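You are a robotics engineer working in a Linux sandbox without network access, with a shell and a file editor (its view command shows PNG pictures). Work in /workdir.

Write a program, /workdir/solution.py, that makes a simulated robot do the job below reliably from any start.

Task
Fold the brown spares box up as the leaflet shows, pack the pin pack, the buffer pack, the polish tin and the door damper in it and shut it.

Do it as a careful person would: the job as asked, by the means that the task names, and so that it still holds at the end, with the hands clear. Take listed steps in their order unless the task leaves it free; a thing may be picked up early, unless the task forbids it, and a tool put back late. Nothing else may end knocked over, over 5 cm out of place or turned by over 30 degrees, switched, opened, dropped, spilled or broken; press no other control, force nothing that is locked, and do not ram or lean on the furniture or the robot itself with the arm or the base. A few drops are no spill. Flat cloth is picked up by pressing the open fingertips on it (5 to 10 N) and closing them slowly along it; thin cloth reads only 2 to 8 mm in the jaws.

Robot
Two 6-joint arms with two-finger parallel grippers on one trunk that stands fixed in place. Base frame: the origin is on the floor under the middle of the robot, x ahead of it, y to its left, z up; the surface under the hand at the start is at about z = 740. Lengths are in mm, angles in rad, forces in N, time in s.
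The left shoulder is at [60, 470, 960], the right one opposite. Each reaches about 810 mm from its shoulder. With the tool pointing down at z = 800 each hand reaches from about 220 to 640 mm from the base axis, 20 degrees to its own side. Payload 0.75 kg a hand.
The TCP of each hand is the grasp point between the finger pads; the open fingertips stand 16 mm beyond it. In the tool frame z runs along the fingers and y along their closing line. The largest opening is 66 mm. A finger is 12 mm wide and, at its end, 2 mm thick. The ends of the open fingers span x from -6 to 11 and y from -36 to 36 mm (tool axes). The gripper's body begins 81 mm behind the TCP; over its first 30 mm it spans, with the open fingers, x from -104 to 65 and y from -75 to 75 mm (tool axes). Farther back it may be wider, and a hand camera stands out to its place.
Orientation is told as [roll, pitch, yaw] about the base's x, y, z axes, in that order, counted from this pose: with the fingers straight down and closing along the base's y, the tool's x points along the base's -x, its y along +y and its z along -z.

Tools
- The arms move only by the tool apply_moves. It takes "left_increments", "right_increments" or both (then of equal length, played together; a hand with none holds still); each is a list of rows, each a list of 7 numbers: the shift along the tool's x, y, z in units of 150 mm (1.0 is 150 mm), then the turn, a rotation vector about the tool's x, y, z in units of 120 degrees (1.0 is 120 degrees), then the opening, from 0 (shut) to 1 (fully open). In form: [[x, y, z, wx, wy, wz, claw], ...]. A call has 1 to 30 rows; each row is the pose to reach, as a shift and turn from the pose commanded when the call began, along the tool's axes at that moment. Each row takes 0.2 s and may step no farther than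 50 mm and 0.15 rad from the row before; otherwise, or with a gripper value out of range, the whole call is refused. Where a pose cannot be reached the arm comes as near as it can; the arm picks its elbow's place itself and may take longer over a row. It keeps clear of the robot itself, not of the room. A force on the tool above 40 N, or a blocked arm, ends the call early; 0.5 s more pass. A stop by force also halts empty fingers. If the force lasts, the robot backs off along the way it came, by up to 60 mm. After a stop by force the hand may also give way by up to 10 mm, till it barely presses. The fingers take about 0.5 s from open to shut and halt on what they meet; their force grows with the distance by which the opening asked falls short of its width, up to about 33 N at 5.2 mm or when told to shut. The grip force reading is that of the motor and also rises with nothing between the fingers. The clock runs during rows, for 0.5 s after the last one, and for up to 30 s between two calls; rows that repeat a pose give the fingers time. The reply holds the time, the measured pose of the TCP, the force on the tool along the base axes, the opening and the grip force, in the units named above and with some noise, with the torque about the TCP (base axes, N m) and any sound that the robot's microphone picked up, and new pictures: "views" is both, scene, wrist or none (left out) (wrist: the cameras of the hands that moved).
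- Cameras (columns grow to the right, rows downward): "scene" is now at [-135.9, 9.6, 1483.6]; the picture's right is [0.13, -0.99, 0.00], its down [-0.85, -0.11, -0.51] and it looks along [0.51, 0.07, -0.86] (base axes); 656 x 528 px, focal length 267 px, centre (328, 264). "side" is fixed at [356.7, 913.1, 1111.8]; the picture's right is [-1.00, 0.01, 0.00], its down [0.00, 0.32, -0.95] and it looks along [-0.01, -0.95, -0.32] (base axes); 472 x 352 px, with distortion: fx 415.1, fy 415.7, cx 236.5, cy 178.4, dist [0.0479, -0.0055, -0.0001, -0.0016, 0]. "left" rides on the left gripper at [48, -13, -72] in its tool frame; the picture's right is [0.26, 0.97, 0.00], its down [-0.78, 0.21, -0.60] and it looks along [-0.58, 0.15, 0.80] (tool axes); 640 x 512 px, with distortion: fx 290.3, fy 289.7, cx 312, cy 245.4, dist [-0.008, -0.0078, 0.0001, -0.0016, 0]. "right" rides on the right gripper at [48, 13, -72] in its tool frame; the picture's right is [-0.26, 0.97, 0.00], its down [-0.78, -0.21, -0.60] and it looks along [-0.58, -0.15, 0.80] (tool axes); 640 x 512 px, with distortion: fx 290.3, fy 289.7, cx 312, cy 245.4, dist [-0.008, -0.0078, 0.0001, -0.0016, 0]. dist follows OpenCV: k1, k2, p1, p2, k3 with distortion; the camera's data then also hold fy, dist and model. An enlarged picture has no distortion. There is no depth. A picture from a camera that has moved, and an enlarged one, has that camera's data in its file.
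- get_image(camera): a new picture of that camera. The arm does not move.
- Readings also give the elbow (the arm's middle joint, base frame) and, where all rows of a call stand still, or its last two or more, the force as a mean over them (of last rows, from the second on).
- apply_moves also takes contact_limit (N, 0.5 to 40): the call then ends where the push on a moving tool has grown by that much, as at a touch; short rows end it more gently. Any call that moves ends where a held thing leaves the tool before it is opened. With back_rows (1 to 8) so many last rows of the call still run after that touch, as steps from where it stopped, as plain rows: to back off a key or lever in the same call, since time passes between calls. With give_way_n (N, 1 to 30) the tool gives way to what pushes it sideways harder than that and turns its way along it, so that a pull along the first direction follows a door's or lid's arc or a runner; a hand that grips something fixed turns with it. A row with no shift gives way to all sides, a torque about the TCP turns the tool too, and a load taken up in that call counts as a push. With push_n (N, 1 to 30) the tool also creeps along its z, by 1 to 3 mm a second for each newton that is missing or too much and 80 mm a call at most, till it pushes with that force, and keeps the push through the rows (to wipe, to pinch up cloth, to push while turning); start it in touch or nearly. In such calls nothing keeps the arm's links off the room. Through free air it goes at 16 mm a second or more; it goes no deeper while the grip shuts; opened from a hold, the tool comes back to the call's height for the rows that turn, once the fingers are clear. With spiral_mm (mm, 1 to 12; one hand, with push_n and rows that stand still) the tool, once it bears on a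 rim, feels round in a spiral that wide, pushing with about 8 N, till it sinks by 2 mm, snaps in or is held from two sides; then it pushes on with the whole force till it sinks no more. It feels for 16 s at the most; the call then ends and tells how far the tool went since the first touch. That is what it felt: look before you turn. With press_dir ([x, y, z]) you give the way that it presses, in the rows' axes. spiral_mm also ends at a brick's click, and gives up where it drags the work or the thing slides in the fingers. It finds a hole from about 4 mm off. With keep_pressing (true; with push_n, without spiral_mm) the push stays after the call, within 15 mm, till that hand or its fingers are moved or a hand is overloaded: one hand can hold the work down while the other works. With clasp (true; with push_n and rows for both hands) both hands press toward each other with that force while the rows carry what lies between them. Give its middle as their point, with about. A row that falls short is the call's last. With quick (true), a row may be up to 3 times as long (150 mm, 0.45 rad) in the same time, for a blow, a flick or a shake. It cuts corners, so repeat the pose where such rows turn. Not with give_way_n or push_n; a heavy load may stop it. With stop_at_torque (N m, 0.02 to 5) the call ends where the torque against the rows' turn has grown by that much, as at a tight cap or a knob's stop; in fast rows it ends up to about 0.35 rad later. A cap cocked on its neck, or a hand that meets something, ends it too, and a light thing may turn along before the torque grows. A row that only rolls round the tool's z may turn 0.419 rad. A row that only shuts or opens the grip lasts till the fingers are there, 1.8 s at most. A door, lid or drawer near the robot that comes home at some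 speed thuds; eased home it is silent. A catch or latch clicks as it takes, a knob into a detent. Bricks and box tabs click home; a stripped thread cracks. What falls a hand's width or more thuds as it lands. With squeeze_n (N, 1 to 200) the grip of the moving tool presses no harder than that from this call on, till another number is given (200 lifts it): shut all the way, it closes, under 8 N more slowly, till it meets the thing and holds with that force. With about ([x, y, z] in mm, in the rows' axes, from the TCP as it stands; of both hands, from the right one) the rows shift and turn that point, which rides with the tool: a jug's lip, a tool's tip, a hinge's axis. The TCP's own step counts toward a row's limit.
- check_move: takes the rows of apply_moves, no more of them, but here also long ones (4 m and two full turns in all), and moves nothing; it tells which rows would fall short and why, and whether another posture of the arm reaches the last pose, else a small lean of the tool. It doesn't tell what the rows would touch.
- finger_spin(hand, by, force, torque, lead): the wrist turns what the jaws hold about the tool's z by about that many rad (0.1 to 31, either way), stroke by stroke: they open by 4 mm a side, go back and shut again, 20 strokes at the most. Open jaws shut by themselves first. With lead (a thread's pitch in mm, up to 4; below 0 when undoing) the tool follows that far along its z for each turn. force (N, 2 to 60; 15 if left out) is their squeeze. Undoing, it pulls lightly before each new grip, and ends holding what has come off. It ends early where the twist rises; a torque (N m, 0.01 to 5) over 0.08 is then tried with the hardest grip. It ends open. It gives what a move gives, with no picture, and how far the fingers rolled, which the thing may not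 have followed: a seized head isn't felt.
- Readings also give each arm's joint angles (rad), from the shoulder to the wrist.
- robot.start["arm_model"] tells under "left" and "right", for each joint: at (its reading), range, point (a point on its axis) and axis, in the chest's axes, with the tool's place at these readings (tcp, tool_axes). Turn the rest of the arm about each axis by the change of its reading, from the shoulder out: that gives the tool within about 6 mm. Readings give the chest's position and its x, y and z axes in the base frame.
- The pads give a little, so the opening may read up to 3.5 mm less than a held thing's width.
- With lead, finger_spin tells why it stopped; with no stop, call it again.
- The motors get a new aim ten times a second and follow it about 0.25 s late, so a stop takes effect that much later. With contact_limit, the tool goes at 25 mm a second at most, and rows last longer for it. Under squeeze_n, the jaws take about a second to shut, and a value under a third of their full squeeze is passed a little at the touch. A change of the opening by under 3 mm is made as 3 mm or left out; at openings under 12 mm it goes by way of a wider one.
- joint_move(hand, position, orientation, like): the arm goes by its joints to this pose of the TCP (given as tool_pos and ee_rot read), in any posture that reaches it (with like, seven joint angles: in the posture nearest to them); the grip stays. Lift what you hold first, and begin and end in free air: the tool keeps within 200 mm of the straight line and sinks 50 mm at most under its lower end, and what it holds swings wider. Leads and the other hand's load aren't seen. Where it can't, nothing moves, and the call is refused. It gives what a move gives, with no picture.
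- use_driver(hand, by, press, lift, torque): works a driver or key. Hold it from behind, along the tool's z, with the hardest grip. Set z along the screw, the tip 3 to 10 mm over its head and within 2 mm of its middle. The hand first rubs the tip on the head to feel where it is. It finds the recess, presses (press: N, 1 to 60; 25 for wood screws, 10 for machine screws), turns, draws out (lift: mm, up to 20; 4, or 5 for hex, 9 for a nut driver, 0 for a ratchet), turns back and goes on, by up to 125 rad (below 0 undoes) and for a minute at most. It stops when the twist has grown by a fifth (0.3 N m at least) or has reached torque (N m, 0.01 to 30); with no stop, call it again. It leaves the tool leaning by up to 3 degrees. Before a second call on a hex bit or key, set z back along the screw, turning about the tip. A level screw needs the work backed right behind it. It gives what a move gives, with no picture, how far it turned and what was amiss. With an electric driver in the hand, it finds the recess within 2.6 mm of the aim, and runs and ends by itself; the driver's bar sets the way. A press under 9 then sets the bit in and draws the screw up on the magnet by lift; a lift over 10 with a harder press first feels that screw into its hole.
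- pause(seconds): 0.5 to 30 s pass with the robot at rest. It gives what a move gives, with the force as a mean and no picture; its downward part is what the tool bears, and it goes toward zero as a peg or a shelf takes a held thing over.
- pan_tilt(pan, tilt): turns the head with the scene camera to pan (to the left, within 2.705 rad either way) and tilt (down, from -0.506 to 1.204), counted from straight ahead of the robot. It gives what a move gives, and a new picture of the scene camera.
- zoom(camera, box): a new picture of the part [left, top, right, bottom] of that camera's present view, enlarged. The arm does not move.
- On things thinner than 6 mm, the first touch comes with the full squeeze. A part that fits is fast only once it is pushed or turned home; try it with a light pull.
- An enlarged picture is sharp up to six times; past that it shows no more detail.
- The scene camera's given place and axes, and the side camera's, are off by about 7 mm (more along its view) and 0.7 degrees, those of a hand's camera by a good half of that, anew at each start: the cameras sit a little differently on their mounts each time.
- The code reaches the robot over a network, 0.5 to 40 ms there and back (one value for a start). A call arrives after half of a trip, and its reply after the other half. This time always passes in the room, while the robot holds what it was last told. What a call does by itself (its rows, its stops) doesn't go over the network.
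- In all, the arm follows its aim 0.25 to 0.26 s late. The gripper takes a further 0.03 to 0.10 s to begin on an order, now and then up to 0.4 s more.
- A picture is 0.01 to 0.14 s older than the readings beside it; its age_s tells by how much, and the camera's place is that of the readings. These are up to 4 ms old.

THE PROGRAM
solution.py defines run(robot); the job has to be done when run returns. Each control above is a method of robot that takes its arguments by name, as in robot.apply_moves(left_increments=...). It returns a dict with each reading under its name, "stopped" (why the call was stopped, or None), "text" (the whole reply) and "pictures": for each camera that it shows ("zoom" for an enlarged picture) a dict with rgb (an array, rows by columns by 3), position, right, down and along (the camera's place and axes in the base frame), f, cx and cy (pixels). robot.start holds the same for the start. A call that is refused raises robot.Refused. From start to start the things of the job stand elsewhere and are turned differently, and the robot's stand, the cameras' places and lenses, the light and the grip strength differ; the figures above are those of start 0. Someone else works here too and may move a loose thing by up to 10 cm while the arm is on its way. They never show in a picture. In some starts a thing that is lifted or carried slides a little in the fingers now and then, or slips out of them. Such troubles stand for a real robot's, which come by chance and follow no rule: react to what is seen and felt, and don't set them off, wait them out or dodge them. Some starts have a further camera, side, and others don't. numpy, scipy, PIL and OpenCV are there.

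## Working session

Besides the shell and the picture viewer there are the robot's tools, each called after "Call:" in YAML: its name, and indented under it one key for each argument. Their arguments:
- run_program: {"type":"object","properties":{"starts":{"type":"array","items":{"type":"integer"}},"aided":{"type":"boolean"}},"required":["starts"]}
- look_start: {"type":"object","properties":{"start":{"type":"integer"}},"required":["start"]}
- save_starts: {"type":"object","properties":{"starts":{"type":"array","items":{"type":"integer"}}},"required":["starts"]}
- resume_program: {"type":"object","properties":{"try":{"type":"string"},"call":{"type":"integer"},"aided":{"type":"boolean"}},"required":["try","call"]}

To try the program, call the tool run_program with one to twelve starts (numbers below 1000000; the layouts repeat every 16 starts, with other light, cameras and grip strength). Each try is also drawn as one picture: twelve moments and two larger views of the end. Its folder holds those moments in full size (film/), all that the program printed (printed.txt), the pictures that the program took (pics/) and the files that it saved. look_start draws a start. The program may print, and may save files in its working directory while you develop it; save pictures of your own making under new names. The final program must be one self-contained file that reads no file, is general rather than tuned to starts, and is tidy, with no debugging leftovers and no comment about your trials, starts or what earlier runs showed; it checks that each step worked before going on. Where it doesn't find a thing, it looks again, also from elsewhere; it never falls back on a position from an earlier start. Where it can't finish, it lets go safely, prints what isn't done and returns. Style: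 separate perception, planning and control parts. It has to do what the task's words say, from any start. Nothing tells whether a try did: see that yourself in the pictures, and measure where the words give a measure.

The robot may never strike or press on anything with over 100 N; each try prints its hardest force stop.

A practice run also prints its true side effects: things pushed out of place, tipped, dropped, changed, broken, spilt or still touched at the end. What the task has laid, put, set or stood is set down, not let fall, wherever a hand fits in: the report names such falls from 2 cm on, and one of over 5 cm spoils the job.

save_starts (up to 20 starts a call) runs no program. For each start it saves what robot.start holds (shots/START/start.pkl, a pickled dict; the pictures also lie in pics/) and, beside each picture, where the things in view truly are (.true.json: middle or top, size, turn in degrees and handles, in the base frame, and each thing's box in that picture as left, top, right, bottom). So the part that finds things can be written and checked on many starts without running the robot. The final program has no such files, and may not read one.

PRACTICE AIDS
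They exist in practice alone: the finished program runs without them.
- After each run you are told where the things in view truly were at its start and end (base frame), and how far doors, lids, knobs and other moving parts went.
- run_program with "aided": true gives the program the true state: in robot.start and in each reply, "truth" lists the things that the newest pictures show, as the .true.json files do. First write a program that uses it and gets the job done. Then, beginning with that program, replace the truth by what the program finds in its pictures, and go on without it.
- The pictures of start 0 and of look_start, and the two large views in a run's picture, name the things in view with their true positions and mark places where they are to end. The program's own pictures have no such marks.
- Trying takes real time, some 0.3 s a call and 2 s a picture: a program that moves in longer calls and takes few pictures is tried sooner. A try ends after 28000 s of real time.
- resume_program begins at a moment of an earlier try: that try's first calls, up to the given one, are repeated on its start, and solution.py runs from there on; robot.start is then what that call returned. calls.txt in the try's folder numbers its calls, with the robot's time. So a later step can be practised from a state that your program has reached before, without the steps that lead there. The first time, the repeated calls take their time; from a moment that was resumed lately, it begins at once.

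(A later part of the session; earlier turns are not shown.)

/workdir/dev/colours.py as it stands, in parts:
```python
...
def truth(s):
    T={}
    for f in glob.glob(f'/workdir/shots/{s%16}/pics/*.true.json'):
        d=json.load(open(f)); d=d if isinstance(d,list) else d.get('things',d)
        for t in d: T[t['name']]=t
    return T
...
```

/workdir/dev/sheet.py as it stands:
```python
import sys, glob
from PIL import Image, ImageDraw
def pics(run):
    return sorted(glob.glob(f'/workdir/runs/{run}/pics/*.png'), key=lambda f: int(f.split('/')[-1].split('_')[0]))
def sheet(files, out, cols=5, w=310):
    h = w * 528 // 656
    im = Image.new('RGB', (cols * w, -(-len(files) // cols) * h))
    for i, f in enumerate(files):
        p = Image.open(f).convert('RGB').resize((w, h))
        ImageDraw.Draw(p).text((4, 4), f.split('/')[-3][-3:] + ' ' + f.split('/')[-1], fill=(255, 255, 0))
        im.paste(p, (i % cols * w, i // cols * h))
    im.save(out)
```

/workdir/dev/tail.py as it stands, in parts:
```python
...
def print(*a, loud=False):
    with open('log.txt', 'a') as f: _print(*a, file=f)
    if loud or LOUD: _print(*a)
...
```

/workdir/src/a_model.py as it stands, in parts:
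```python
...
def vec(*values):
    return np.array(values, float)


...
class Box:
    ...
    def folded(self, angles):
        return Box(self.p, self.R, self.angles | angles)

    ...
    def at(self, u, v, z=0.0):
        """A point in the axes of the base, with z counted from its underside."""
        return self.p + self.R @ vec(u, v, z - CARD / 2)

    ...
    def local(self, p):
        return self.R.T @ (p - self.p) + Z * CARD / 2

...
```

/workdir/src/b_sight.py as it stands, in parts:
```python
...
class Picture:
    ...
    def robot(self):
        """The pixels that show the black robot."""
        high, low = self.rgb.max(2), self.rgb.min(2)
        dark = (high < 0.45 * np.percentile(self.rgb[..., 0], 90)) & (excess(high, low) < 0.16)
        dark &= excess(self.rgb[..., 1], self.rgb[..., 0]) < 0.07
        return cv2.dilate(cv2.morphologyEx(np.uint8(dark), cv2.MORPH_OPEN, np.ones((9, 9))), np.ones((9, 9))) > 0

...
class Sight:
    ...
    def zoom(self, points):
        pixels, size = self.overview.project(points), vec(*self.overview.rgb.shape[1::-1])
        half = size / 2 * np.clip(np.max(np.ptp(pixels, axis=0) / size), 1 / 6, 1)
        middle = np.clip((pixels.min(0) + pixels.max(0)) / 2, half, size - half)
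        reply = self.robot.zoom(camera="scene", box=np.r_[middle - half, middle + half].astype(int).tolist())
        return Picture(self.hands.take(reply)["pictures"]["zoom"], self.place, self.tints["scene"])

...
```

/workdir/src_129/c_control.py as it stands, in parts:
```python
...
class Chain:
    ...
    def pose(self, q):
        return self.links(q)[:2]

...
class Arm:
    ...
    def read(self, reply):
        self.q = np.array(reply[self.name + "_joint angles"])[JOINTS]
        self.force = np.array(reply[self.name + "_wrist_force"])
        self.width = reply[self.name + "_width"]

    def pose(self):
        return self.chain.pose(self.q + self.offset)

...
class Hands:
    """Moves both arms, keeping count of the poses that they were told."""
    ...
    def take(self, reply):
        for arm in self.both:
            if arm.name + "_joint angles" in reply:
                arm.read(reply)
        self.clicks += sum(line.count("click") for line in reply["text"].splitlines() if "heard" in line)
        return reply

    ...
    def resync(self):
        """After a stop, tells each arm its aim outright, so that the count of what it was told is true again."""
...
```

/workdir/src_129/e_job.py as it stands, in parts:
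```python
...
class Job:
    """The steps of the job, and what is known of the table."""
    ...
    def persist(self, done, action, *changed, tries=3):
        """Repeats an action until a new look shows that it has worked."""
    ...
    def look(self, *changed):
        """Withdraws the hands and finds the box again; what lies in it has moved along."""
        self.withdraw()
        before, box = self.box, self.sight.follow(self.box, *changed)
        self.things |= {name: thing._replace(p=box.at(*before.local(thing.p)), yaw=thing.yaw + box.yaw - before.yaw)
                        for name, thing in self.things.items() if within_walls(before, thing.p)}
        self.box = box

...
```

```bash
cd /workdir && cat dev/hook_trace.py; cat dev/build.sh; cat dev/tail.py 2>/dev/null | head -120; ls dev
```

```text
def _play(self, scripts, rest=0, p=Hands.play, **o):
    fr = sys._getframe(1); via = ''
    while fr.f_code.co_name in ('move', '_crease', 'g', 'settle', 'bear', 'relax', 'touch_down'): via = via or fr.f_code.co_name.replace('move', ''); fr = fr.f_back
    try: p(self, scripts, rest, **o)
    finally:
        if STEP == 3 and fr.f_code.co_name not in ('park', 'travel', 'rise'):
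            print('  >%d %s:%d %s' % (SPY.n, fr.f_code.co_name[:10], fr.f_lineno, via[:6]), *['%s%s(%d %d %d) F(%d %d %d)' % (a.name[0], '*' if a in scripts else '', *JOB.box.local(a.pose()[0]), *(JOB.box.R.T @ a.force)) for a in self.both], 'w%.0f c%d' % (self.left.width, self.clicks))
Hands.play = _play
#!/bin/bash
# build.sh final | build.sh LAST [trace function names] [trace panel names,comma separated]
cd /workdir; cat src/[a-e]_*.py > solution.py
if [ "$1" != final ]; then cat dev/tail.py >> solution.py; echo "STATES='$STATES'.split(); SPLIT=${SPLIT:-1}; TRACE_V=${TV:--100}; LOUD=${LOUD:-0}; LAST=${1:-7}; TRACE='$2'.split(); TRACE_PANELS=[n for n in '$3'.split(',') if n]" >> solution.py; echo "HOOK = r'''$HOOK'''" >> solution.py; fi
python3 -c "import ast;ast.parse(open('solution.py').read())" && wc -l solution.py


# ================= debug tail
import os, pickle, sys, time as _time, traceback
np.set_printoptions(precision=1, suppress=True, linewidth=200)
_print = print
def print(*a, loud=False):
    with open('log.txt', 'a') as f: _print(*a, file=f)
    if loud or LOUD: _print(*a)
TOLD = []
class Spy:
    def __init__(s, robot):
        s._r = robot; s.n = 0; s.start = robot.start; s.Refused = robot.Refused; s.truth = {}; s.fresh = {}; s.last = robot.start; s.note(robot.start)
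    def note(s, r):
        if r.get('truth') and r.get('pictures'):
            s.fresh = {t['name'].replace('brown spares box ', '').replace('right', 'near').replace('left', 'far').replace('lid wing', 'wing').replace('lid flap', 'flap'): t for t in r['truth']}
            s.truth.update(s.fresh)
    def __getattr__(s, k):
        f = getattr(s._r, k)
        def call(**a):
            r = f(**a); s.n += 1; s.last = {**s.last, **r}; s.note(r)
            for line in r['text'].splitlines():
                if any(w in line for w in ('heard', 'short by', 'stopped')): print('   #%d' % s.n, line[:170])
            return r
        return call
SHORT = {n: ''.join(w[0] for w in n.split()) if ' ' in n else n[:2] for n in PANELS}
SHORT.update({'near wing': 'nwg', 'far wing': 'fwg', 'front wall': 'FW', 'back wall': 'BW', 'wall top': 'top', 'inner wall': 'IW'})
def _state(spy, box):
    t = spy.truth.get('brown spares box'); out = '(%d,%d,%.0f)' % (*box.p[:2], box.yaw % 360)
    if t: out += ' err(%d,%d,%.0f%s)' % (*(box.p[:2] - t['centre'][:2]), wrap(box.yaw - t['yaw']), ' TILT%d' % t['tilt'] if t['tilt'] > 1 else '')
    for n, a in box.angles.items():
        g = spy.fresh.get(n, {}).get('now')
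        if 'tab' not in n and (abs(a) > 4 or abs(g or 0) > 4) and not (n in LOCKED and a == LOCKED[n] and abs(a - (g or a)) < 8):
            out += ' %s %.0f' % (SHORT[n], a) + ('' if g is None or abs(g - a) < 2.5 else '/%.0f' % g)
    return out
def _wrap(cls, name, after=None, before=None):
    f = getattr(cls, name)
    def g(self, *a, **k):
        if before: before(self, *a, **k)
        try: r = f(self, *a, **k)
        except Trouble as e:
            if not getattr(e, 'told', 0):
                e.told = 1; fr = [x for x in traceback.extract_tb(e.__traceback__) if x.name not in ('g', 'play', 'move')]
                print('   #%d TROUBLE' % SPY.n, str(e)[:90], '@', ' '.join('%s:%d' % (x.name, x.lineno) for x in fr), loud=len(TOLD) < 6); TOLD.append(1)
                if len(TOLD) > 25: raise SystemError('too many troubles')
            raise
        if after: after(self, r, *a, **k)
        return r
    setattr(cls, name, g)
def _follow(self, r, box, *changed):
    if changed: print('   #%d see' % SPY.n, _state(SPY, r))
    if self.place: pickle.dump((SPY.last['pictures']['zoom'], self.place, (box.p, box.R, box.angles), changed, SPY.fresh), open('follow%04d.pkl' % SPY.n, 'wb'))
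_wrap(Sight, 'follow', _follow)
STATE = '/workdir/state'
def _key(r): return '%s_%.1f' % (os.getcwd().split('start')[-1], r['time'])
def _nearest(r):
    s = os.getcwd().split('start')[-1] + '_'
    for f in STATES:
        if f.startswith(s): return f + '.pkl'
    return min((f for f in os.listdir(STATE) if f.startswith(s)), key=lambda f: abs(float(f[len(s):-4]) - r['time']))
def _save(job, step):
    os.makedirs(STATE, exist_ok=True)
    pickle.dump(dict(n=SPY.n, step=step, arms=[(a.errors, a.sent, a.claw, tuple(a.aim)) for a in job.hands.both], clicks=job.hands.clicks, over={k: (v if k != 'rgb' else np.zeros(v.shape, np.uint8)[..., :1]) for k, v in job.sight.overview.__dict__.items()}, place=job.sight.place, tints=job.sight.tints,
        box=(job.box.p, job.box.R, job.box.angles), room=job.room.__dict__, things={n: (t.p, t.yaw) for n, t in job.things.items()}, locked=job.box.locked), open(f'{STATE}/{_key(SPY.last)}.pkl', 'wb'))
def _load(job):
    d = pickle.load(open(f'{STATE}/{_nearest(SPY.start)}', 'rb')); SPY.n = d['n']
    for a, (e, s, c, aim) in zip(job.hands.both, d['arms']): a.errors, a.sent, a.claw, a.aim = e, s, c, Aim(*aim)
    job.hands.clicks = d['clicks']; job.hands.adrift = False; job.sight.overview = Picture.__new__(Picture); job.sight.overview.__dict__ = d['over']; job.sight.place = d['place']; job.sight.tints = d.get('tints', dict(scene=1, left=1, right=1))
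    job.box = Box(*d['box']); job.room = Room.__new__(Room); job.room.__dict__ = d['room']; job.things = {n: Thing(KINDS[n], *t) for n, t in d['things'].items()}
    if d['locked']: job.box = job.box.folded(LOCKED)
    return d['step']
def _trace(names):
    f = _move
    def g(self, paths, *a, **k):
        fr = sys._getframe(1); L = fr.f_locals
        if fr.f_code.co_name == 'crease' and 'now' in L: L['cut'].__dict__.setdefault('log', []).append('%d@%d' % (L['now'], L['force']))
        if not (fr.f_code.co_name in names and JOB.box): return f(self, paths, *a, **k)
        n = max(map(len, paths.values())) if SPLIT else 1
        for i in range(n):
            f(self, {arm: aims[i:i + 1] for arm, aims in paths.items() if aims[i:]} if SPLIT else paths, *a, **k)
            JOB.sight.zoom([JOB.box.at(0, TRACE_V, 30)]); t = SPY.truth['brown spares box']
            print('  #%d %s:%d' % (SPY.n, fr.f_code.co_name[:9], fr.f_lineno), *['%s %.0f' % (SHORT[n], SPY.fresh[n]['now']) for n in TRACE_PANELS if n in SPY.fresh], '|', *['%s(%d %d %d) F(%d %d %d) w%.0f' % (a.name[0], *JOB.box.local(a.pose()[0]), *(JOB.box.R.T @ a.force), a.width) for a in paths], '|', *np.int32(t['centre'][:2]), int(t['yaw']) % 360, *(['T%d' % t['tilt']] if t['tilt'] > 1 else []))
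    Hands.move = g
for _n in ('take_bearings', 'fold_side', 'fold_ear', 'raise_front_wall', 'roll_front_wall', 'raise_back_wall', 'pack_one', 'fold_flap', 'fold_wing', 'shut_lid', 'drag', 'tow', 'set_aside', 'withdraw', 'convey', 'nudge', 'recover'):
    _wrap(Job, _n)
_wrap(Job, 'drag', before=lambda s, g: print('   #%d drag (%d,%d,%.0f)->(%d,%d)' % (SPY.n, *s.box.p[:2], s.box.yaw % 360, *g.p[:2])))
_wrap(Job, 'tow', before=lambda s, g: print('   #%d tow (%d,%d,%.0f)->(%d,%d)' % (SPY.n, *s.box.p[:2], s.box.yaw % 360, *g.p[:2])))
_wrap(Job, 'carry', before=lambda s, arm, name, take, lay, place: print('   #%d carry %s %s (%d,%d)->(%d,%d) tilt %.0f roll %.0f' % (SPY.n, arm.name[0], name, *s.things[name].p[:2], *place.p[:2], np.degrees(np.arccos(-take[2, 2])), np.degrees(np.arcsin(take[2, 1])))))
def _seen(s, r, name, near):
    t = SPY.truth.get(name, {}); print('   #%d inspect' % SPY.n, name, r.p, 'L', r.R[:, 0], 'T', r.R[:, 2], 'flat' if r.flat else 'TUMBLED', '| truth', t.get('centre'), t.get('yaw'), t.get('tilt'), loud=True)
_wrap(Job, 'inspect', after=_seen)
def _mark(job, *a):
    if job.box is not None and MARKS: job.hands.wait(0.5); _save(job, STEP); print('   mark', SPY.n, *a)
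for _n in ('fold_side', 'fold_ear', 'fold_flap', 'fold_wing', 'shut_lid', 'roll_front_wall'):
    _wrap(Job, _n, before=_mark)
MARKS = True
def _all(job):
    got = {}
    if not SPY.truth: return ''
    for v in (-110, 0, 110, 260):
        job.sight.zoom([job.box.at(0, v)]); got.update(SPY.fresh)
    return ' '.join('%s %.0f' % (SHORT[n], got[n]['now']) for n in PANELS if n in got and abs(got[n].get('now', 0)) > 3) + ' | ' + ' '.join('%s(%d,%d,%d%s)' % (n[:3], *job.box.local(vec(*got[n]['centre'])), ' T%d' % got[n]['tilt'] if got[n]['tilt'] > 5 else '') for n in KINDS if n in got and job.box.locked)
_move = Hands.move
def _crease(self, paths, *a, **k):
    fr = sys._getframe(1); L = fr.f_locals
    if fr.f_code.co_name == 'crease' and 'now' in L: L['cut'].__dict__.setdefault('log', []).append('%d@%d' % (L['now'], L['force']))
    _move(self, paths, *a, **k)
Hands.move = _crease
_wrap(Job, 'crease', after=lambda s, r, name, cut, *a, **k: print('      crease', name, *getattr(cut, 'log', [])))
def run(robot):
    global SPY, JOB, STEP
    SPY = Spy(robot); JOB = job = Job(SPY); first = _load(job) if robot.start['time'] > 0 else 0
    if TRACE: _trace(TRACE)
    STEP = first; START = int(os.getcwd().split('start')[-1]); exec(HOOK, globals(), locals())
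    for k, (name, step) in list(enumerate(job.steps()))[first:LAST + 1]:
        if k and 'left_joint angles' in SPY.last: _save(job, k)
        STEP = k; print('STEP', k, name, 'call', SPY.n, 't %.0f' % SPY.last['time'])
        try: step()
        except Exception as e:
            if not isinstance(e, Trouble): print(traceback.format_exc())
__pycache__
aid.py
an1.py
an2.py
an3.py
an4.py
an5.py
an6.py
an7.py
build.sh
check_tint.py
colours.py
core.py
ctl.py
dry.py
ears.py
ears2.py
ears3.py
ears4.py
exp_pinch.sh
fake.py
hold.py
hold2.py
hook_261.py
hook_card.py
hook_draw.py
hook_edge.py
hook_force.py
hook_ladder.py
hook_lift.py
hook_lock.py
hook_re.py
hook_roll.py
hook_trace.py
kin.py
ld.py
lib.py
model.py
mont.py
offline.py
one.sh
ops.py
p.sh
rd250.py
rd294.py
reach261.py
reachmap.py
rect.py
rect2.py
sheet.py
sub.py
tail.py
tf.py
tint.py
tint2.py
tt.py
vis.py
```

```bash
cd /workdir && sed -n 325,565p runs/130_start293/calls.txt | awk '{printf "%s:%s:%s ", $1,$2,substr($4,1,5)} END{print ""}' | fold -w 220; sed -n '/mark/,$p' runs/131_start277/log.txt | sed -n '/bend_wall/,$p' | cut -c1-150
```

```text
325:546.9:apply 326:551.3:apply 327:551.3:zoom 328:559.4:zoom 329:564.2:apply 330:564.2:zoom 331:565.5:apply 332:566.2:apply 333:566.9:apply 334:567.6:apply 335:568.4:apply 336:570.3:apply 337:571.5:apply 338:574.7:apply
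 339:576.0:apply 340:580.5:apply 341:583.5:apply 342:585.5:apply 343:586.6:apply 344:587.7:apply 345:589.1:apply 346:590.9:apply 347:592.4:apply 348:593.8:apply 349:595.9:apply 350:598.0:apply 351:600.0:apply 352:601.9:a
pply 353:603.0:apply 354:604.1:apply 355:605.3:apply 356:607.2:apply 357:609.1:apply 358:611.0:apply 359:613.0:apply 360:614.4:apply 361:615.9:apply 362:617.0:apply 363:618.5:apply 364:622.6:apply 365:623.7:apply 366:624
.5:apply 367:625.2:apply 368:625.9:apply 369:627.6:apply 370:628.8:apply 371:629.9:apply 372:631.4:apply 373:633.4:apply 374:638.0:apply 375:638.0:zoom 376:646.0:zoom 377:650.9:apply 378:650.9:zoom 379:652.1:apply 380:65
2.9:apply 381:653.6:apply 382:654.3:apply 383:655.0:apply 384:656.8:apply 385:657.9:apply 386:661.8:apply 387:663.3:apply 388:664.0:apply 389:664.8:apply 390:668.9:apply 391:670.4:apply 392:672.0:apply 393:673.3:apply 39
4:674.6:apply 395:676.0:apply 396:677.6:apply 397:679.5:apply 398:681.5:apply 399:683.6:apply 400:685.9:apply 401:688.0:apply 402:689.2:apply 403:690.5:apply 404:691.8:apply 405:694.0:apply 406:696.1:apply 407:698.0:appl
y 408:700.1:apply 409:703.0:apply 410:704.1:apply 411:705.4:apply 412:707.3:apply 413:709.4:apply 414:711.5:apply 415:713.7:apply 416:716.0:apply 417:718.4:apply 418:719.5:apply 419:720.6:apply 420:721.9:apply 421:722.8:
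apply 422:724.1:apply 423:725.0:apply 424:726.4:apply 425:728.3:apply 426:732.7:apply 427:732.7:zoom 428:741.3:zoom 429:746.1:apply 430:746.1:zoom 431:747.4:apply 432:748.1:apply 433:750.0:apply 434:751.1:apply 435:754.3
:apply 436:755.8:apply 437:756.5:apply 438:757.4:apply 439:758.2:apply 440:758.9:apply 441:763.2:apply 442:764.7:apply 443:766.0:apply 444:767.4:apply 445:768.7:apply 446:770.0:apply 447:771.2:apply 448:773.1:apply 449:7
75.5:apply 450:777.5:apply 451:779.6:apply 452:781.7:apply 453:782.9:apply 454:784.2:apply 455:785.5:apply 456:787.6:apply 457:789.8:apply 458:791.9:apply 459:794.0:apply 460:796.2:apply 461:797.3:apply 462:798.6:apply 4
63:800.0:apply 464:802.1:apply 465:804.2:apply 466:806.4:apply 467:808.5:apply 468:810.6:apply 469:811.7:apply 470:813.6:apply 471:815.2:apply 472:816.5:apply 473:817.5:apply 474:819.4:apply 475:824.0:apply 476:824.8:joi
nt 477:825.5:joint 478:825.5:zoom 479:833.0:zoom 480:837.6:apply 481:837.7:zoom 482:838.9:apply 483:839.6:apply 484:841.5:apply 485:842.7:apply 486:846.0:apply 487:847.8:apply 488:848.5:apply 489:852.6:apply 490:854.2:ap
ply 491:856.0:apply 492:857.6:apply 493:859.0:apply 494:859.9:apply 495:861.8:apply 496:866.6:apply 497:867.4:joint 498:868.1:joint 499:868.1:zoom 500:875.8:zoom 501:879.8:apply 502:879.8:zoom 503:881.1:apply 504:882.0:a
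pply 505:882.8:apply 506:883.5:apply 507:885.5:apply 508:886.6:apply 509:887.7:apply 510:888.9:apply 511:890.0:apply 512:892.5:apply 513:893.7:apply 514:895.4:apply 515:899.0:apply 516:899.0:zoom 517:899.2:zoom 518:899.6
:zoom 519:899.9:zoom 520:904.5:apply 521:904.5:zoom 522:905.7:apply 523:906.6:apply 524:907.3:apply 525:909.1:apply 526:910.2:apply 527:913.9:apply 528:915.4:apply 529:916.1:apply 530:920.3:apply 531:921.8:apply 532:923.
6:apply 533:925.0:apply 534:926.3:apply 535:927.9:apply 536:929.1:apply 537:931.0:apply 538:933.1:apply 539:934.8:apply 540:935.9:apply 541:937.8:apply 542:939.7:apply 543:940.9:apply 544:942.8:apply 545:943.9:apply 546:
945.9:apply 547:947.0:apply 548:948.5:apply 549:949.5:apply 550:951.2:apply 551:955.0:apply 552:956.2:apply 553:956.9:apply 554:958.8:apply 555:960.0:apply 556:961.1:apply 557:962.2:apply 558:963.3:apply 559:964.9:apply 
560:966.8:apply 561:971.4:apply 562:972.1:joint 563:972.9:joint 564:972.9:zoom 565:982.0:apply 
  >371 bend_wall_:1896 _creas l*(0 -192 44) F(-1 0 2) r(0 49 6) F(2 3 19) w30 c0
  >372 bend_wall_:1898 _creas l*(1 -109 81) F(3 -5 0) r(-1 49 7) F(2 3 18) w61 c0
  >373 bend_wall_:1900 _creas l*(2 -78 68) F(3 -7 1) r(0 49 6) F(2 3 18) w57 c0
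  >374 roll_inner:1916 _creas l*(1 -63 53) F(0 -2 3) r(0 49 6) F(2 3 19) w54 c0
  >375 roll_inner:1916 _creas l*(1 -64 40) F(1 -4 3) r(0 49 6) F(1 2 19) w55 c0
  >376 roll_inner:1916 _creas l*(1 -67 31) F(3 -6 6) r(0 49 6) F(2 3 18) w52 c0
  >377 roll_inner:1916 _creas l*(3 -70 19) F(3 -5 5) r(0 49 6) F(2 2 17) w49 c0
  >378 roll_inner:1916 _creas l*(2 -73 12) F(4 -4 4) r(0 49 6) F(2 3 18) w41 c0
  >379 roll_inner:1916 _creas l*(2 -75 7) F(5 -4 3) r(0 49 6) F(2 2 19) w36 c0
  >380 roll_inner:1916 _creas l*(1 -75 2) F(5 -4 2) r(0 49 6) F(2 3 18) w34 c0
  >381 pinch_inne:1926 _creas l*(1 -74 4) F(0 4 0) r(0 48 6) F(0 2 18) w24 c0
  >382 pinch_inne:1926 _creas l*(1 -78 3) F(-3 2 0) r(0 48 6) F(0 4 18) w14 c0
  >383 pinch_inne:1926 _creas l*(0 -81 3) F(1 -3 -2) r(-1 49 6) F(1 3 21) w8 c0
  >384 ease_tabs_:1940 _creas l*(0 -80 4) F(2 -7 -1) r(-1 49 6) F(1 5 21) w9 c0
  >385 ease_tabs_:1941 bear l*(0 -81 3) F(0 -3 0) r(-1 49 6) F(0 2 17) w9 c0
   #386 heard: click, click
  >386 ease_tabs_:1941 bear l*(0 -80 2) F(-3 4 18) r(-1 48 6) F(0 0 16) w9 c2
  >387 ease_tabs_:1941 bear l*(0 -80 2) F(-1 0 12) r(-1 48 6) F(1 2 19) w9 c2
  >388 roll_front:1886 _creas l*(0 -81 2) F(3 -4 0) r(-1 48 6) F(1 5 20) w9 c2
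  >389 roll_front:1887 _creas l*(0 -79 2) F(1 0 0) r(-1 48 6) F(1 2 19) w66 c2
  >390 roll_front:1888 _creas l*(0 -80 12) F(-4 7 -2) r(-1 48 6) F(0 2 19) w66 c2
  >393 seat_tabs:1948 _creas l*(1 -76 61) F(-1 1 1) r(-1 48 6) F(1 2 18) w0 c2
  >394 seat_tabs:1949 settle l*(2 -79 57) F(4 -6 0) r(-1 48 6) F(0 3 19) w0 c2
  >395 seat_tabs:1949 settle l*(-1 -75 66) F(-1 3 -2) r(-1 48 6) F(0 2 19) w0 c2
  >396 seat_tabs:1949 settle l*(1 -75 63) F(4 -7 0) r(-1 48 6) F(0 2 19) w0 c2
  >397 seat_tabs:1949 settle l*(0 -76 62) F(0 0 0) r(-1 48 6) F(0 2 18) w0 c2
  >398 seat_tabs:1949 _creas l*(0 -76 54) F(5 -5 11) r(-1 48 6) F(0 0 17) w0 c2
  >399 seat_tabs:1949 bear l*(0 -76 53) F(-3 2 18) r(-1 48 6) F(0 0 18) w0 c2
   #403 see (395,-62,179) nbe 92 fbe 93
   truth 
END call 404 t 686 
```

```bash
cd /workdir && ls runs/130_start293/pics/*.png | tail -22; ls state | grep -E "^(293|291|277|294)_"; PYTHONPATH=dev python3 - <<'E'
from sheet import *
import glob
f=sorted(glob.glob('runs/130_start293/pics/*_zoom.png'))
f=[x for x in f if int(x.split('/')[-1][:3])>=327]
print(f)
sheet(f[:12],'/tmp/s.png',4,480)
E
```

```text
runs/130_start293/pics/336_zoom.png
runs/130_start293/pics/369_zoom.png
runs/130_start293/pics/370_zoom.png
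runs/130_start293/pics/372_zoom.png
runs/130_start293/pics/420_zoom.png
runs/130_start293/pics/421_zoom.png
runs/130_start293/pics/423_zoom.png
runs/130_start293/pics/474_zoom.png
runs/130_start293/pics/475_zoom.png
runs/130_start293/pics/478_zoom.png
runs/130_start293/pics/528_zoom.png
runs/130_start293/pics/529_zoom.png
runs/130_start293/pics/531_zoom.png
runs/130_start293/pics/550_zoom.png
runs/130_start293/pics/551_zoom.png
runs/130_start293/pics/553_zoom.png
runs/130_start293/pics/567_zoom.png
runs/130_start293/pics/568_zoom.png
runs/130_start293/pics/569_zoom.png
runs/130_start293/pics/570_zoom.png
runs/130_start293/pics/572_zoom.png
runs/130_start293/pics/617_zoom.png
277_102.1.pkl
277_103.2.pkl
277_249.1.pkl
277_338.5.pkl
277_389.0.pkl
277_390.1.pkl
277_424.0.pkl
277_460.7.pkl
277_518.3.pkl
277_551.0.pkl
277_618.9.pkl
277_686.3.pkl
293_114.2.pkl
293_115.2.pkl
293_260.9.pkl
293_351.3.pkl
293_352.3.pkl
293_390.5.pkl
293_427.0.pkl
293_463.9.pkl
293_500.6.pkl
293_574.3.pkl
293_649.1.pkl
294_101.7.pkl
294_102.8.pkl
294_265.1.pkl
294_359.9.pkl
294_360.9.pkl
294_394.5.pkl
294_431.7.pkl
294_485.9.pkl
294_519.7.pkl
294_584.3.pkl
294_657.8.pkl
['runs/130_start293/pics/333_zoom.png', 'runs/130_start293/pics/334_zoom.png', 'runs/130_start293/pics/336_zoom.png', 'runs/130_start293/pics/369_zoom.png', 'runs/130_start293/pics/370_zoom.png', 'runs/130_start293/pics/372_zoom.png', 'runs/130_start293/pics/420_zoom.png', 'runs/130_start293/pics/421_zoom.png', 'runs/130_start293/pics/423_zoom.png', 'runs/130_start293/pics/474_zoom.png', 'runs/130_start293/pics/475_zoom.png', 'runs/130_start293/pics/478_zoom.png', 'runs/130_start293/pics/528_zoom.png', 'runs/130_start293/pics/529_zoom.png', 'runs/130_start293/pics/531_zoom.png', 'runs/130_start293/pics/550_zoom.png', 'runs/130_start293/pics/551_zoom.png',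 'runs/130_start293/pics/553_zoom.png', 'runs/130_start293/pics/567_zoom.png', 'runs/130_start293/pics/568_zoom.png', 'runs/130_start293/pics/569_zoom.png', 'runs/130_start293/pics/570_zoom.png', 'runs/130_start293/pics/572_zoom.png', 'runs/130_start293/pics/617_zoom.png']
```

```bash
cd /workdir && PYTHONPATH=dev python3 - <<'E'
from sheet import *
f=['runs/130_start293/pics/%d_zoom.png'%n for n in (370,421,475,529,551,617)]
sheet(f,'/tmp/s.png',3,640)
E
```

```text
(no output)
```

View /tmp/s.png

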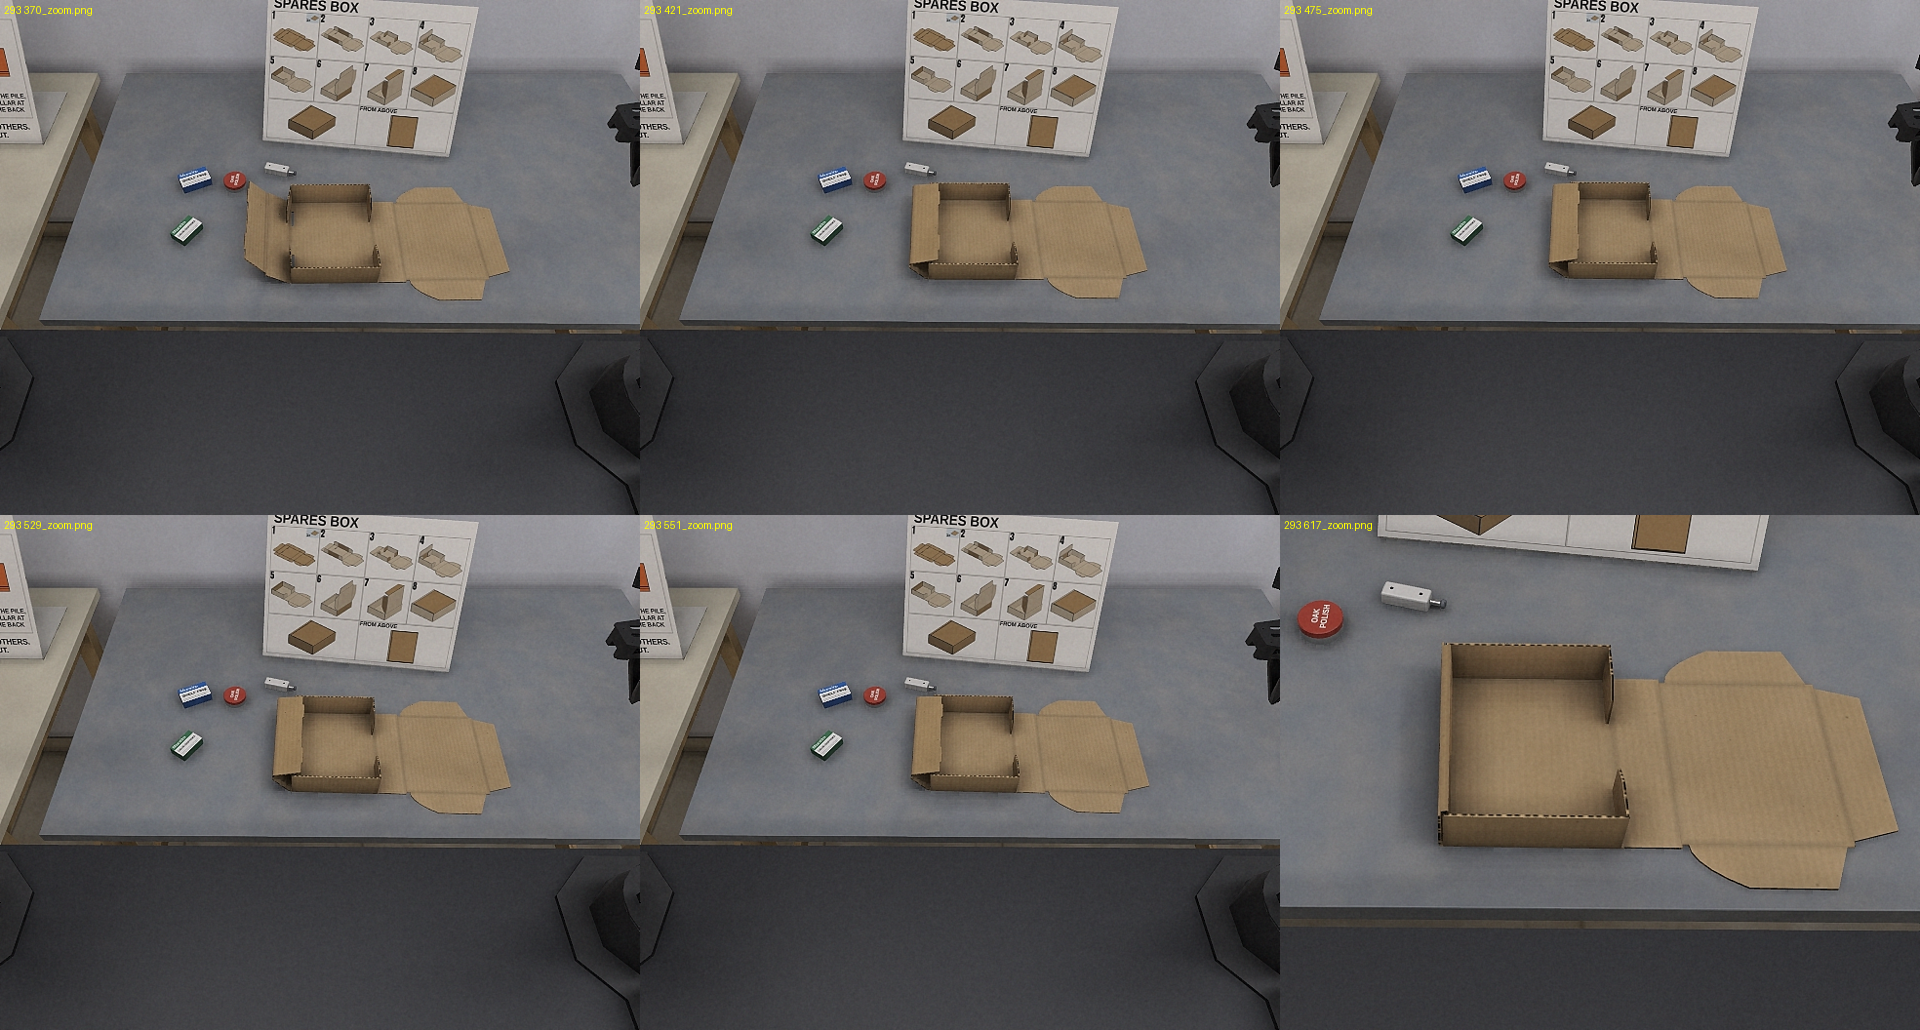

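```bash
cd /workdir && cat dev/hook_roll.py; echo ----; cat dev/hook_lock.py; echo ----; sed -n 120,140p dev/tail.py; sed -n 1,140p src/a_model.py
```

```text
def _once(self): 
    self.roll_front_wall(); self.look({"front wall": 95, "wall top": 100}, {"wall top": 100, "inner wall": 110})
Job.fold_front = _once
def _bear(self, arm, force, tries=4, b=Hands.bear):
    b(self, arm, force, tries)
    if arm.name == "left":
        JOB.sight.zoom([JOB.box.at(0, -80, 30)])
        print("   bear", force, *["%s %.0f" % (SHORT[n], SPY.fresh[n]["now"]) for n in TRACE_PANELS if n in SPY.fresh], np.int32(JOB.box.local(arm.pose()[0])), np.int32(JOB.box.R.T @ arm.force))
Hands.bear = _bear
----
def _rest(self):
    self.persist(lambda: self.box.locked, self.lock_front_wall, {"front wall": 95, "wall top": 100}, {"wall top": 100, "inner wall": 110}, tries=5)
Job.fold_front = _rest
----
            if not isinstance(e, Trouble): print(traceback.format_exc())
            print('FAILED', k, e, loud=True); job.withdraw(); break
        if k == 0: print('   edge', job.room.edge, 'depth', [int(job.room.depth(y)) for y in (150, 0, -150, -300)], _state(SPY, job.box))
        if k in (2, 3, 6): print('   truth', _all(job))
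        job.hands.wait(0.5)
    else:
        if LAST < 7: _save(job, LAST + 1)
        print('END call', SPY.n, 't %.0f' % SPY.last['time'], _all(job), loud=True)
_wrap(Job, 'nudge', after=lambda s, r, name, t: print('   #%d nudged to' % SPY.n, r, 'tip', s.left.pose()[0], 'F', s.left.force, loud=True))
"""Folds a mailer box as its leaflet shows, packs four things in it and shuts it.

Parts: geometry and the model of the box, perception, control, planning, and the steps of the job.
Lengths are in mm and forces in N; hinge angles, yaws and leans are in degrees.
"""
from collections import Counter, namedtuple
from contextlib import suppress
from copy import copy
from functools import cached_property
from itertools import product

import cv2
import numpy as np
from scipy import ndimage
from scipy.optimize import differential_evolution, least_squares
from scipy.spatial.transform import Rotation

# ---------------------------------------------------------------- geometry

X, Y, Z = np.eye(3)
ZERO = np.zeros(3)
TABLE = 740.0


class Trouble(Exception):
    """A step cannot go on as planned."""


class Slip(Trouble):
    """A thing has slipped out of the fingers."""


def vec(*values):
    return np.array(values, float)


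def norm(v):
    return float(np.linalg.norm(v))


def unit(v):
    return np.asarray(v, float) / norm(v)


def level(v):
    return unit(vec(v[0], v[1], 0))


def cross(a, b):
    return vec(a[1] * b[2] - a[2] * b[1], a[2] * b[0] - a[0] * b[2], a[0] * b[1] - a[1] * b[0])


def tan(degrees):
    return np.tan(np.radians(degrees))


def polar(radius, degrees):
    return radius * vec(np.cos(np.radians(degrees)), np.sin(np.radians(degrees)))


def bearing(v):
    return np.degrees(np.arctan2(v[1], v[0]))


def wrap(degrees):
    return (degrees + 180) % 360 - 180


def spin(axis, radians):
    x, y, z = axis
    c, s = np.cos(radians), np.sin(radians)
    k = 1 - c
    return np.array([[c + x * x * k, x * y * k - z * s, x * z * k + y * s],
                     [y * x * k + z * s, c + y * y * k, y * z * k - x * s],
                     [z * x * k - y * s, z * y * k + x * s, c + z * z * k]])


def turn(axis, degrees):
    return spin(axis, np.radians(degrees))


def to_vector(R):
    return Rotation.from_matrix(R).as_rotvec()


def to_matrix(w):
    return spin(unit(w), norm(w)) if np.any(w) else np.eye(3)


def squared_up(R):
    return Rotation.from_matrix(R).as_matrix()


def frame(pointing, closing):
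    """Axes of a tool whose fingers point one way and close as nearly as they can along another."""
    z = unit(pointing)
    y = unit(closing - (closing @ z) * z)
    return np.array([cross(y, z), y, z]).T


# ---------------------------------------------------------------- the box and its contents

CARD = 2.7
SIGN = {"near": 1, "far": -1}
Panel = namedtuple("Panel", "parent hinge outward outline")


def die_cut():
    """The panels of the flat blank; u runs to the near side, v from the base to the lid."""
    def mirrored(half):
        return half + [(-u, v) for u, v in reversed(half)]

    panels = {
        "base": (None, (0, 0), (0, 1), mirrored([(96.5, -81.5), (96.5, 81.6)])),
        "front wall": ("base", (0, -81.5), (0, -1), mirrored([(97.5, -132.6), (97.5, -81.5)])),
        "wall top": ("front wall", (0, -132.6), (0, -1), mirrored([(93.5, -139.2), (93.5, -132.6)])),
        "inner wall": ("wall top", (0, -139.2), (0, -1), mirrored([(90.5, -188.5), (93.5, -139.2)])),
        "back wall": ("base", (0, 81.6), (0, 1), mirrored([(96.3, 81.6), (96.3, 132.6)])),
        "lid": ("back wall", (0, 132.6), (0, 1), mirrored([(92.3, 132.6), (92.3, 285.4)])),
        "flap": ("lid", (0, 285.4), (0, 1), mirrored([(87.5, 285.4), (76, 328)]))}
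    wall = [(96.5, -78.2), (147.4, -78.2), (147.4, 78.2), (96.5, 78.2)]
    ear = [(99.6, 78.2), (145.6, 78.2), (145.6, 118.3), (135.6, 137.3), (99.6, 137.3)]
    wing = [(92.3, 138.8), (99.8, 140.4), (108.7, 146), (117.8, 155.8), (126.7, 169.2), (135, 186.2),
            (135, 263), (92.3, 279)]
    tab = [(35.5, -188.5), (37.5, -191.5), (68.5, -191.5), (70.5, -188.5)]
    for side, s in SIGN.items():
        panels[side + " side"] = "base", (96.5 * s, 0), (s, 0), np.multiply(wall, (s, 1))
        panels[side + " front ear"] = side + " side", (122 * s, -78.2), (0, -1), np.multiply(ear, (s, -1))
        panels[side + " back ear"] = side + " side", (122 * s, 78.2), (0, 1), np.multiply(ear, (s, 1))
        panels[side + " wing"] = "lid", (92.3 * s, 225), (s, 0), np.multiply(wing, (s, 1))
        panels[side + " tab"] = "inner wall", (53 * s, -188.5), (0, -1), np.multiply(tab, (s, 1))
    return {name: Panel(parent, vec(*hinge, 0), vec(*outward, 0),
                        cv2.convexHull(np.float32(outline))[:, 0].astype(float))
            for name, (parent, hinge, outward, outline) in panels.items()}


def rim(outline, heights, spacing=4.0):
    """Points along a polygon at each of the heights, and its direction there."""
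    rows = []
    for a, b in zip(outline, np.roll(outline, -1, 0)):
```

```bash
cd /workdir && cat > dev/hook_retry.py <<'E'
HINGES = {"front wall": 95, "wall top": 100}, {"wall top": 100, "inner wall": 110}
def _rest(self):
    self.hands.adrift = True; self.hands.take(self.robot.pause(seconds=0.5)); self.hands.resync()
    self.box = self.box.folded({"front wall": 55, "wall top": 60, "inner wall": 50}); self.look(*HINGES); self.hands.clicks = 0
    self.persist(lambda: self.box.locked, self.lock_front_wall, *HINGES, tries=5)
Job.fold_front = _rest
def _play(self, scripts, rest=0, p=Hands.play, **o):
    fr = sys._getframe(1); via = ''
    while fr.f_code.co_name in ('move', '_crease', 'g', 'settle', 'bear', 'relax', 'touch_down'): via = via or fr.f_code.co_name.replace('move', '').replace('_crease', ''); fr = fr.f_back
    try: p(self, scripts, rest, **o)
    finally:
        if STEP == 3 and fr.f_code.co_name not in ('park', 'travel', 'rise', 'press') and via != 'settle':
            n = SPY.n; JOB.sight.zoom([JOB.box.at(0, -80, 30)]); t = SPY.truth['brown spares box']
            print('  >%d %s %s' % (n, fr.f_code.co_name[:10], via[:4]), *['%.0f' % SPY.fresh.get(k, {}).get('now', -99) for k in ('front wall', 'wall top', 'inner wall')], '|', *['%.0f' % SPY.fresh.get(k, {}).get('now', -99) for k in ('near side', 'far side', 'near front ear', 'far front ear')], *['%s(%d %d %d) F(%d %d %d)' % (a.name[0], *JOB.box.local(a.pose()[0]), *(JOB.box.R.T @ a.force)) for a in self.both], 'w%.0f c%d' % (self.left.width, self.clicks), *np.int32(JOB.box.local(vec(*t['centre']))[:2]), 'T%.0f' % t['tilt'])
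Hands.play = _play
E
STATES="293_574.3" HOOK="$(cat dev/hook_retry.py)" dev/build.sh 3
```

```text
2325 solution.py
```

Call:
resume_program:
  try: "130_start293"
  call: 376
  aided: true

```text
start 293: the program ran to its end; ended at 649 s after 4 calls; force stops 0; side effects: none; picture: runs/132_start293/film.png
truly, at the start (base frame, mm): brown spares box middle [416.0, -169.0, 741.0], turned -162.0 degrees; pin pack middle [567.0, 215.0, 750.0], turned -64.0 degrees; brown spares box inside top [416.0, -171.0, 743.0], turned -162.0 degrees; buffer pack middle [430.0, 109.0, 749.0], turned -111.0 degrees; polish tin middle [561.0, 129.0, 749.0], turned -4.0 degrees; door damper middle [598.0, 32.0, 748.0], turned -105.0 degrees; brown spares box right side middle [299.0, -206.0, 741.0], turned to 0.0 degrees (shut 90.0, open 0.0); brown spares box back wall middle [448.0, -271.0, 741.0], turned to -0.0 degrees (shut 90.0, open 0.0); brown spares box front wall middle [383.0, -67.0, 741.0], turned to -0.0 degrees (shut 90.0, open 0.0); brown spares box right back ear middle [332.0, -308.0, 741.0], turned to 0.0 degrees (shut 90.0, open 0.0); brown spares box right front ear middle [267.0, -104.0, 741.0], turned to -0.0 degrees (shut 90.0, open 0.0); brown spares box wall top middle [374.0, -39.0, 741.0], turned to -0.0 degrees (shut 90.0, open 0.0); brown spares box left side middle [532.0, -132.0, 741.0], turned to 0.0 degrees (shut 90.0, open 0.0); brown spares box inner wall middle [366.0, -12.0, 741.0], turned to -0.0 degrees (shut 90.0, open 0.0); brown spares box left back ear middle [564.0, -234.0, 741.0], turned to 0.0 degrees (shut 90.0, open 0.0); brown spares box left front ear middle [499.0, -30.0, 741.0], turned to -0.0 degrees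 (shut 90.0, open 0.0)
truly, at the end (base frame, mm): brown spares box middle [423.0, -68.0, 742.0], turned -180.0 degrees; pin pack middle [567.0, 215.0, 750.0], turned -64.0 degrees; brown spares box inside top [423.0, -70.0, 743.0], turned -180.0 degrees; buffer pack middle [432.0, 213.0, 749.0], turned -34.0 degrees; polish tin middle [561.0, 129.0, 749.0], turned -4.0 degrees; door damper middle [598.0, 32.0, 748.0], turned -105.0 degrees; brown spares box lid flap middle [423.0, -375.0, 742.0], turned to 0.1 degrees (shut 90.0, open 0.0); brown spares box right lid wing middle [311.0, -281.0, 742.0], turned to 0.1 degrees (shut 90.0, open 0.0); brown spares box lid middle [423.0, -278.0, 742.0], turned to -0.2 degrees (shut 90.0, open 0.0); brown spares box left lid wing middle [535.0, -281.0, 742.0], turned to 0.0 degrees (shut 90.0, open 0.0); brown spares box right back ear middle [355.0, -146.0, 767.0], turned to 91.3 degrees (shut 90.0, open 0.0); brown spares box back wall middle [423.0, -176.0, 742.0], turned to 0.1 degrees (shut 90.0, open 0.0); brown spares box left back ear middle [491.0, -146.0, 767.0], turned to 91.4 degrees (shut 90.0, open 0.0)
truly, parts that move: brown spares box right side turns from 90 (shut) to 0 (open) degrees: 0 at the start, 0 to 158.3 on the way, 90.2 at the end; brown spares box back wall turns from 90 (shut) to 0 (open) degrees: -0 at the start, -0.4 to 0.9 on the way, 0.1 at the end; brown spares box front wall turns from 90 (shut) to 0 (open) degrees: -0 at the start, -0 to 90.7 on the way, 52 at the end; brown spares box right back ear turns from 90 (shut) to 0 (open) degrees: 0 at the start, -70.2 to 157.2 on the way, 91.3 at the end; brown spares box right front ear turns from 90 (shut) to 0 (open) degrees: -0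 at the start, -70.2 to 150.1 on the way, 87.5 at the end; brown spares box wall top turns from 90 (shut) to 0 (open) degrees: -0 at the start, -0.1 to 97.4 on the way, 55.9 at the end; brown spares box left side turns from 90 (shut) to 0 (open) degrees: 0 at the start, 0 to 157.3 on the way, 90.2 at the end; brown spares box inner wall turns from 90 (shut) to 0 (open) degrees: -0 at the start, -1.5 to 109.2 on the way, 62.5 at the end
FAILED 3 name 'HINGES' is not defined
```

```bash
cd /workdir && python3 - <<'E'
s=open('dev/hook_retry.py').read().split('\n')
s=[s[1],'    '+s[0]]+s[2:]
open('dev/hook_retry.py','w').write('\n'.join(s))
E
head -4 dev/hook_retry.py; STATES="293_574.3" HOOK="$(cat dev/hook_retry.py)" dev/build.sh 3
```

```text
def _rest(self):
    HINGES = {"front wall": 95, "wall top": 100}, {"wall top": 100, "inner wall": 110}
    self.hands.adrift = True; self.hands.take(self.robot.pause(seconds=0.5)); self.hands.resync()
    self.box = self.box.folded({"front wall": 55, "wall top": 60, "inner wall": 50}); self.look(*HINGES); self.hands.clicks = 0
2325 solution.py
```

Call:
resume_program:
  try: "130_start293"
  call: 376
  aided: true

```text
start 293: the program ran to its end; ended at 732 s after 85 calls; force stops 0; side effects: none; picture: runs/133_start293/film.png
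truly, at the start (base frame, mm): brown spares box middle [416.0, -169.0, 741.0], turned -162.0 degrees; pin pack middle [567.0, 215.0, 750.0], turned -64.0 degrees; brown spares box inside top [416.0, -171.0, 743.0], turned -162.0 degrees; buffer pack middle [430.0, 109.0, 749.0], turned -111.0 degrees; polish tin middle [561.0, 129.0, 749.0], turned -4.0 degrees; door damper middle [598.0, 32.0, 748.0], turned -105.0 degrees; brown spares box right side middle [299.0, -206.0, 741.0], turned to 0.0 degrees (shut 90.0, open 0.0); brown spares box back wall middle [448.0, -271.0, 741.0], turned to -0.0 degrees (shut 90.0, open 0.0); brown spares box front wall middle [383.0, -67.0, 741.0], turned to -0.0 degrees (shut 90.0, open 0.0); brown spares box right back ear middle [332.0, -308.0, 741.0], turned to 0.0 degrees (shut 90.0, open 0.0); brown spares box right front ear middle [267.0, -104.0, 741.0], turned to -0.0 degrees (shut 90.0, open 0.0); brown spares box wall top middle [374.0, -39.0, 741.0], turned to -0.0 degrees (shut 90.0, open 0.0); brown spares box left side middle [532.0, -132.0, 741.0], turned to 0.0 degrees (shut 90.0, open 0.0); brown spares box inner wall middle [366.0, -12.0, 741.0], turned to -0.0 degrees (shut 90.0, open 0.0); brown spares box left back ear middle [564.0, -234.0, 741.0], turned to 0.0 degrees (shut 90.0, open 0.0); brown spares box left front ear middle [499.0, -30.0, 741.0], turned to -0.0 degrees (shut 90.0, open 0.0)
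truly, at the end (base frame, mm): brown spares box middle [426.0, -66.0, 742.0], turned 180.0 degrees; pin pack middle [567.0, 215.0, 750.0], turned -64.0 degrees; brown spares box inside top [426.0, -68.0, 743.0], turned 180.0 degrees; buffer pack middle [432.0, 213.0, 749.0], turned -34.0 degrees; polish tin middle [561.0, 129.0, 749.0], turned -4.0 degrees; door damper middle [598.0, 32.0, 748.0], turned -105.0 degrees; brown spares box lid flap middle [425.0, -373.0, 742.0], turned to 0.1 degrees (shut 90.0, open 0.0); brown spares box right lid wing middle [314.0, -279.0, 742.0], turned to 0.1 degrees (shut 90.0, open 0.0); brown spares box lid middle [426.0, -276.0, 742.0], turned to -0.2 degrees (shut 90.0, open 0.0); brown spares box left lid wing middle [537.0, -279.0, 742.0], turned to 0.0 degrees (shut 90.0, open 0.0); brown spares box right back ear middle [358.0, -144.0, 767.0], turned to 91.2 degrees (shut 90.0, open 0.0); brown spares box back wall middle [426.0, -174.0, 742.0], turned to 0.2 degrees (shut 90.0, open 0.0); brown spares box left back ear middle [494.0, -144.0, 767.0], turned to 91.3 degrees (shut 90.0, open 0.0)
truly, parts that move: brown spares box right side turns from 90 (shut) to 0 (open) degrees: 0 at the start, 0 to 90.2 on the way, 90.1 at the end; brown spares box back wall turns from 90 (shut) to 0 (open) degrees: -0 at the start, -0 to 0.8 on the way, 0.2 at the end; brown spares box front wall turns from 90 (shut) to 0 (open) degrees: -0 at the start, -0 to 90.3 on the way, 89.5 at the end; brown spares box right back ear turns from 90 (shut) to 0 (open) degrees: 0 at the start, 0 to 91.3 on the way, 91.2 at the end; brown spares box right front ear turns from 90 (shut) to 0 (open) degrees: -0 at the start, -0 to 89.8 on the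 way, 89.6 at the end; brown spares box wall top turns from 90 (shut) to 0 (open) degrees: -0 at the start, -0 to 85 on the way, 85 at the end; brown spares box left side turns from 90 (shut) to 0 (open) degrees: 0 at the start, 0 to 90.2 on the way, 90.1 at the end; brown spares box inner wall turns from 90 (shut) to 0 (open) degrees: -0 at the start, -0 to 109.2 on the way, 94.2 at the end
END call 416 t 732 nbe 91 fbe 91 | pol(-134,-191,9) pin(-141,-277,10) buf(-6,-276,9) doo(-169,-94,8)
```

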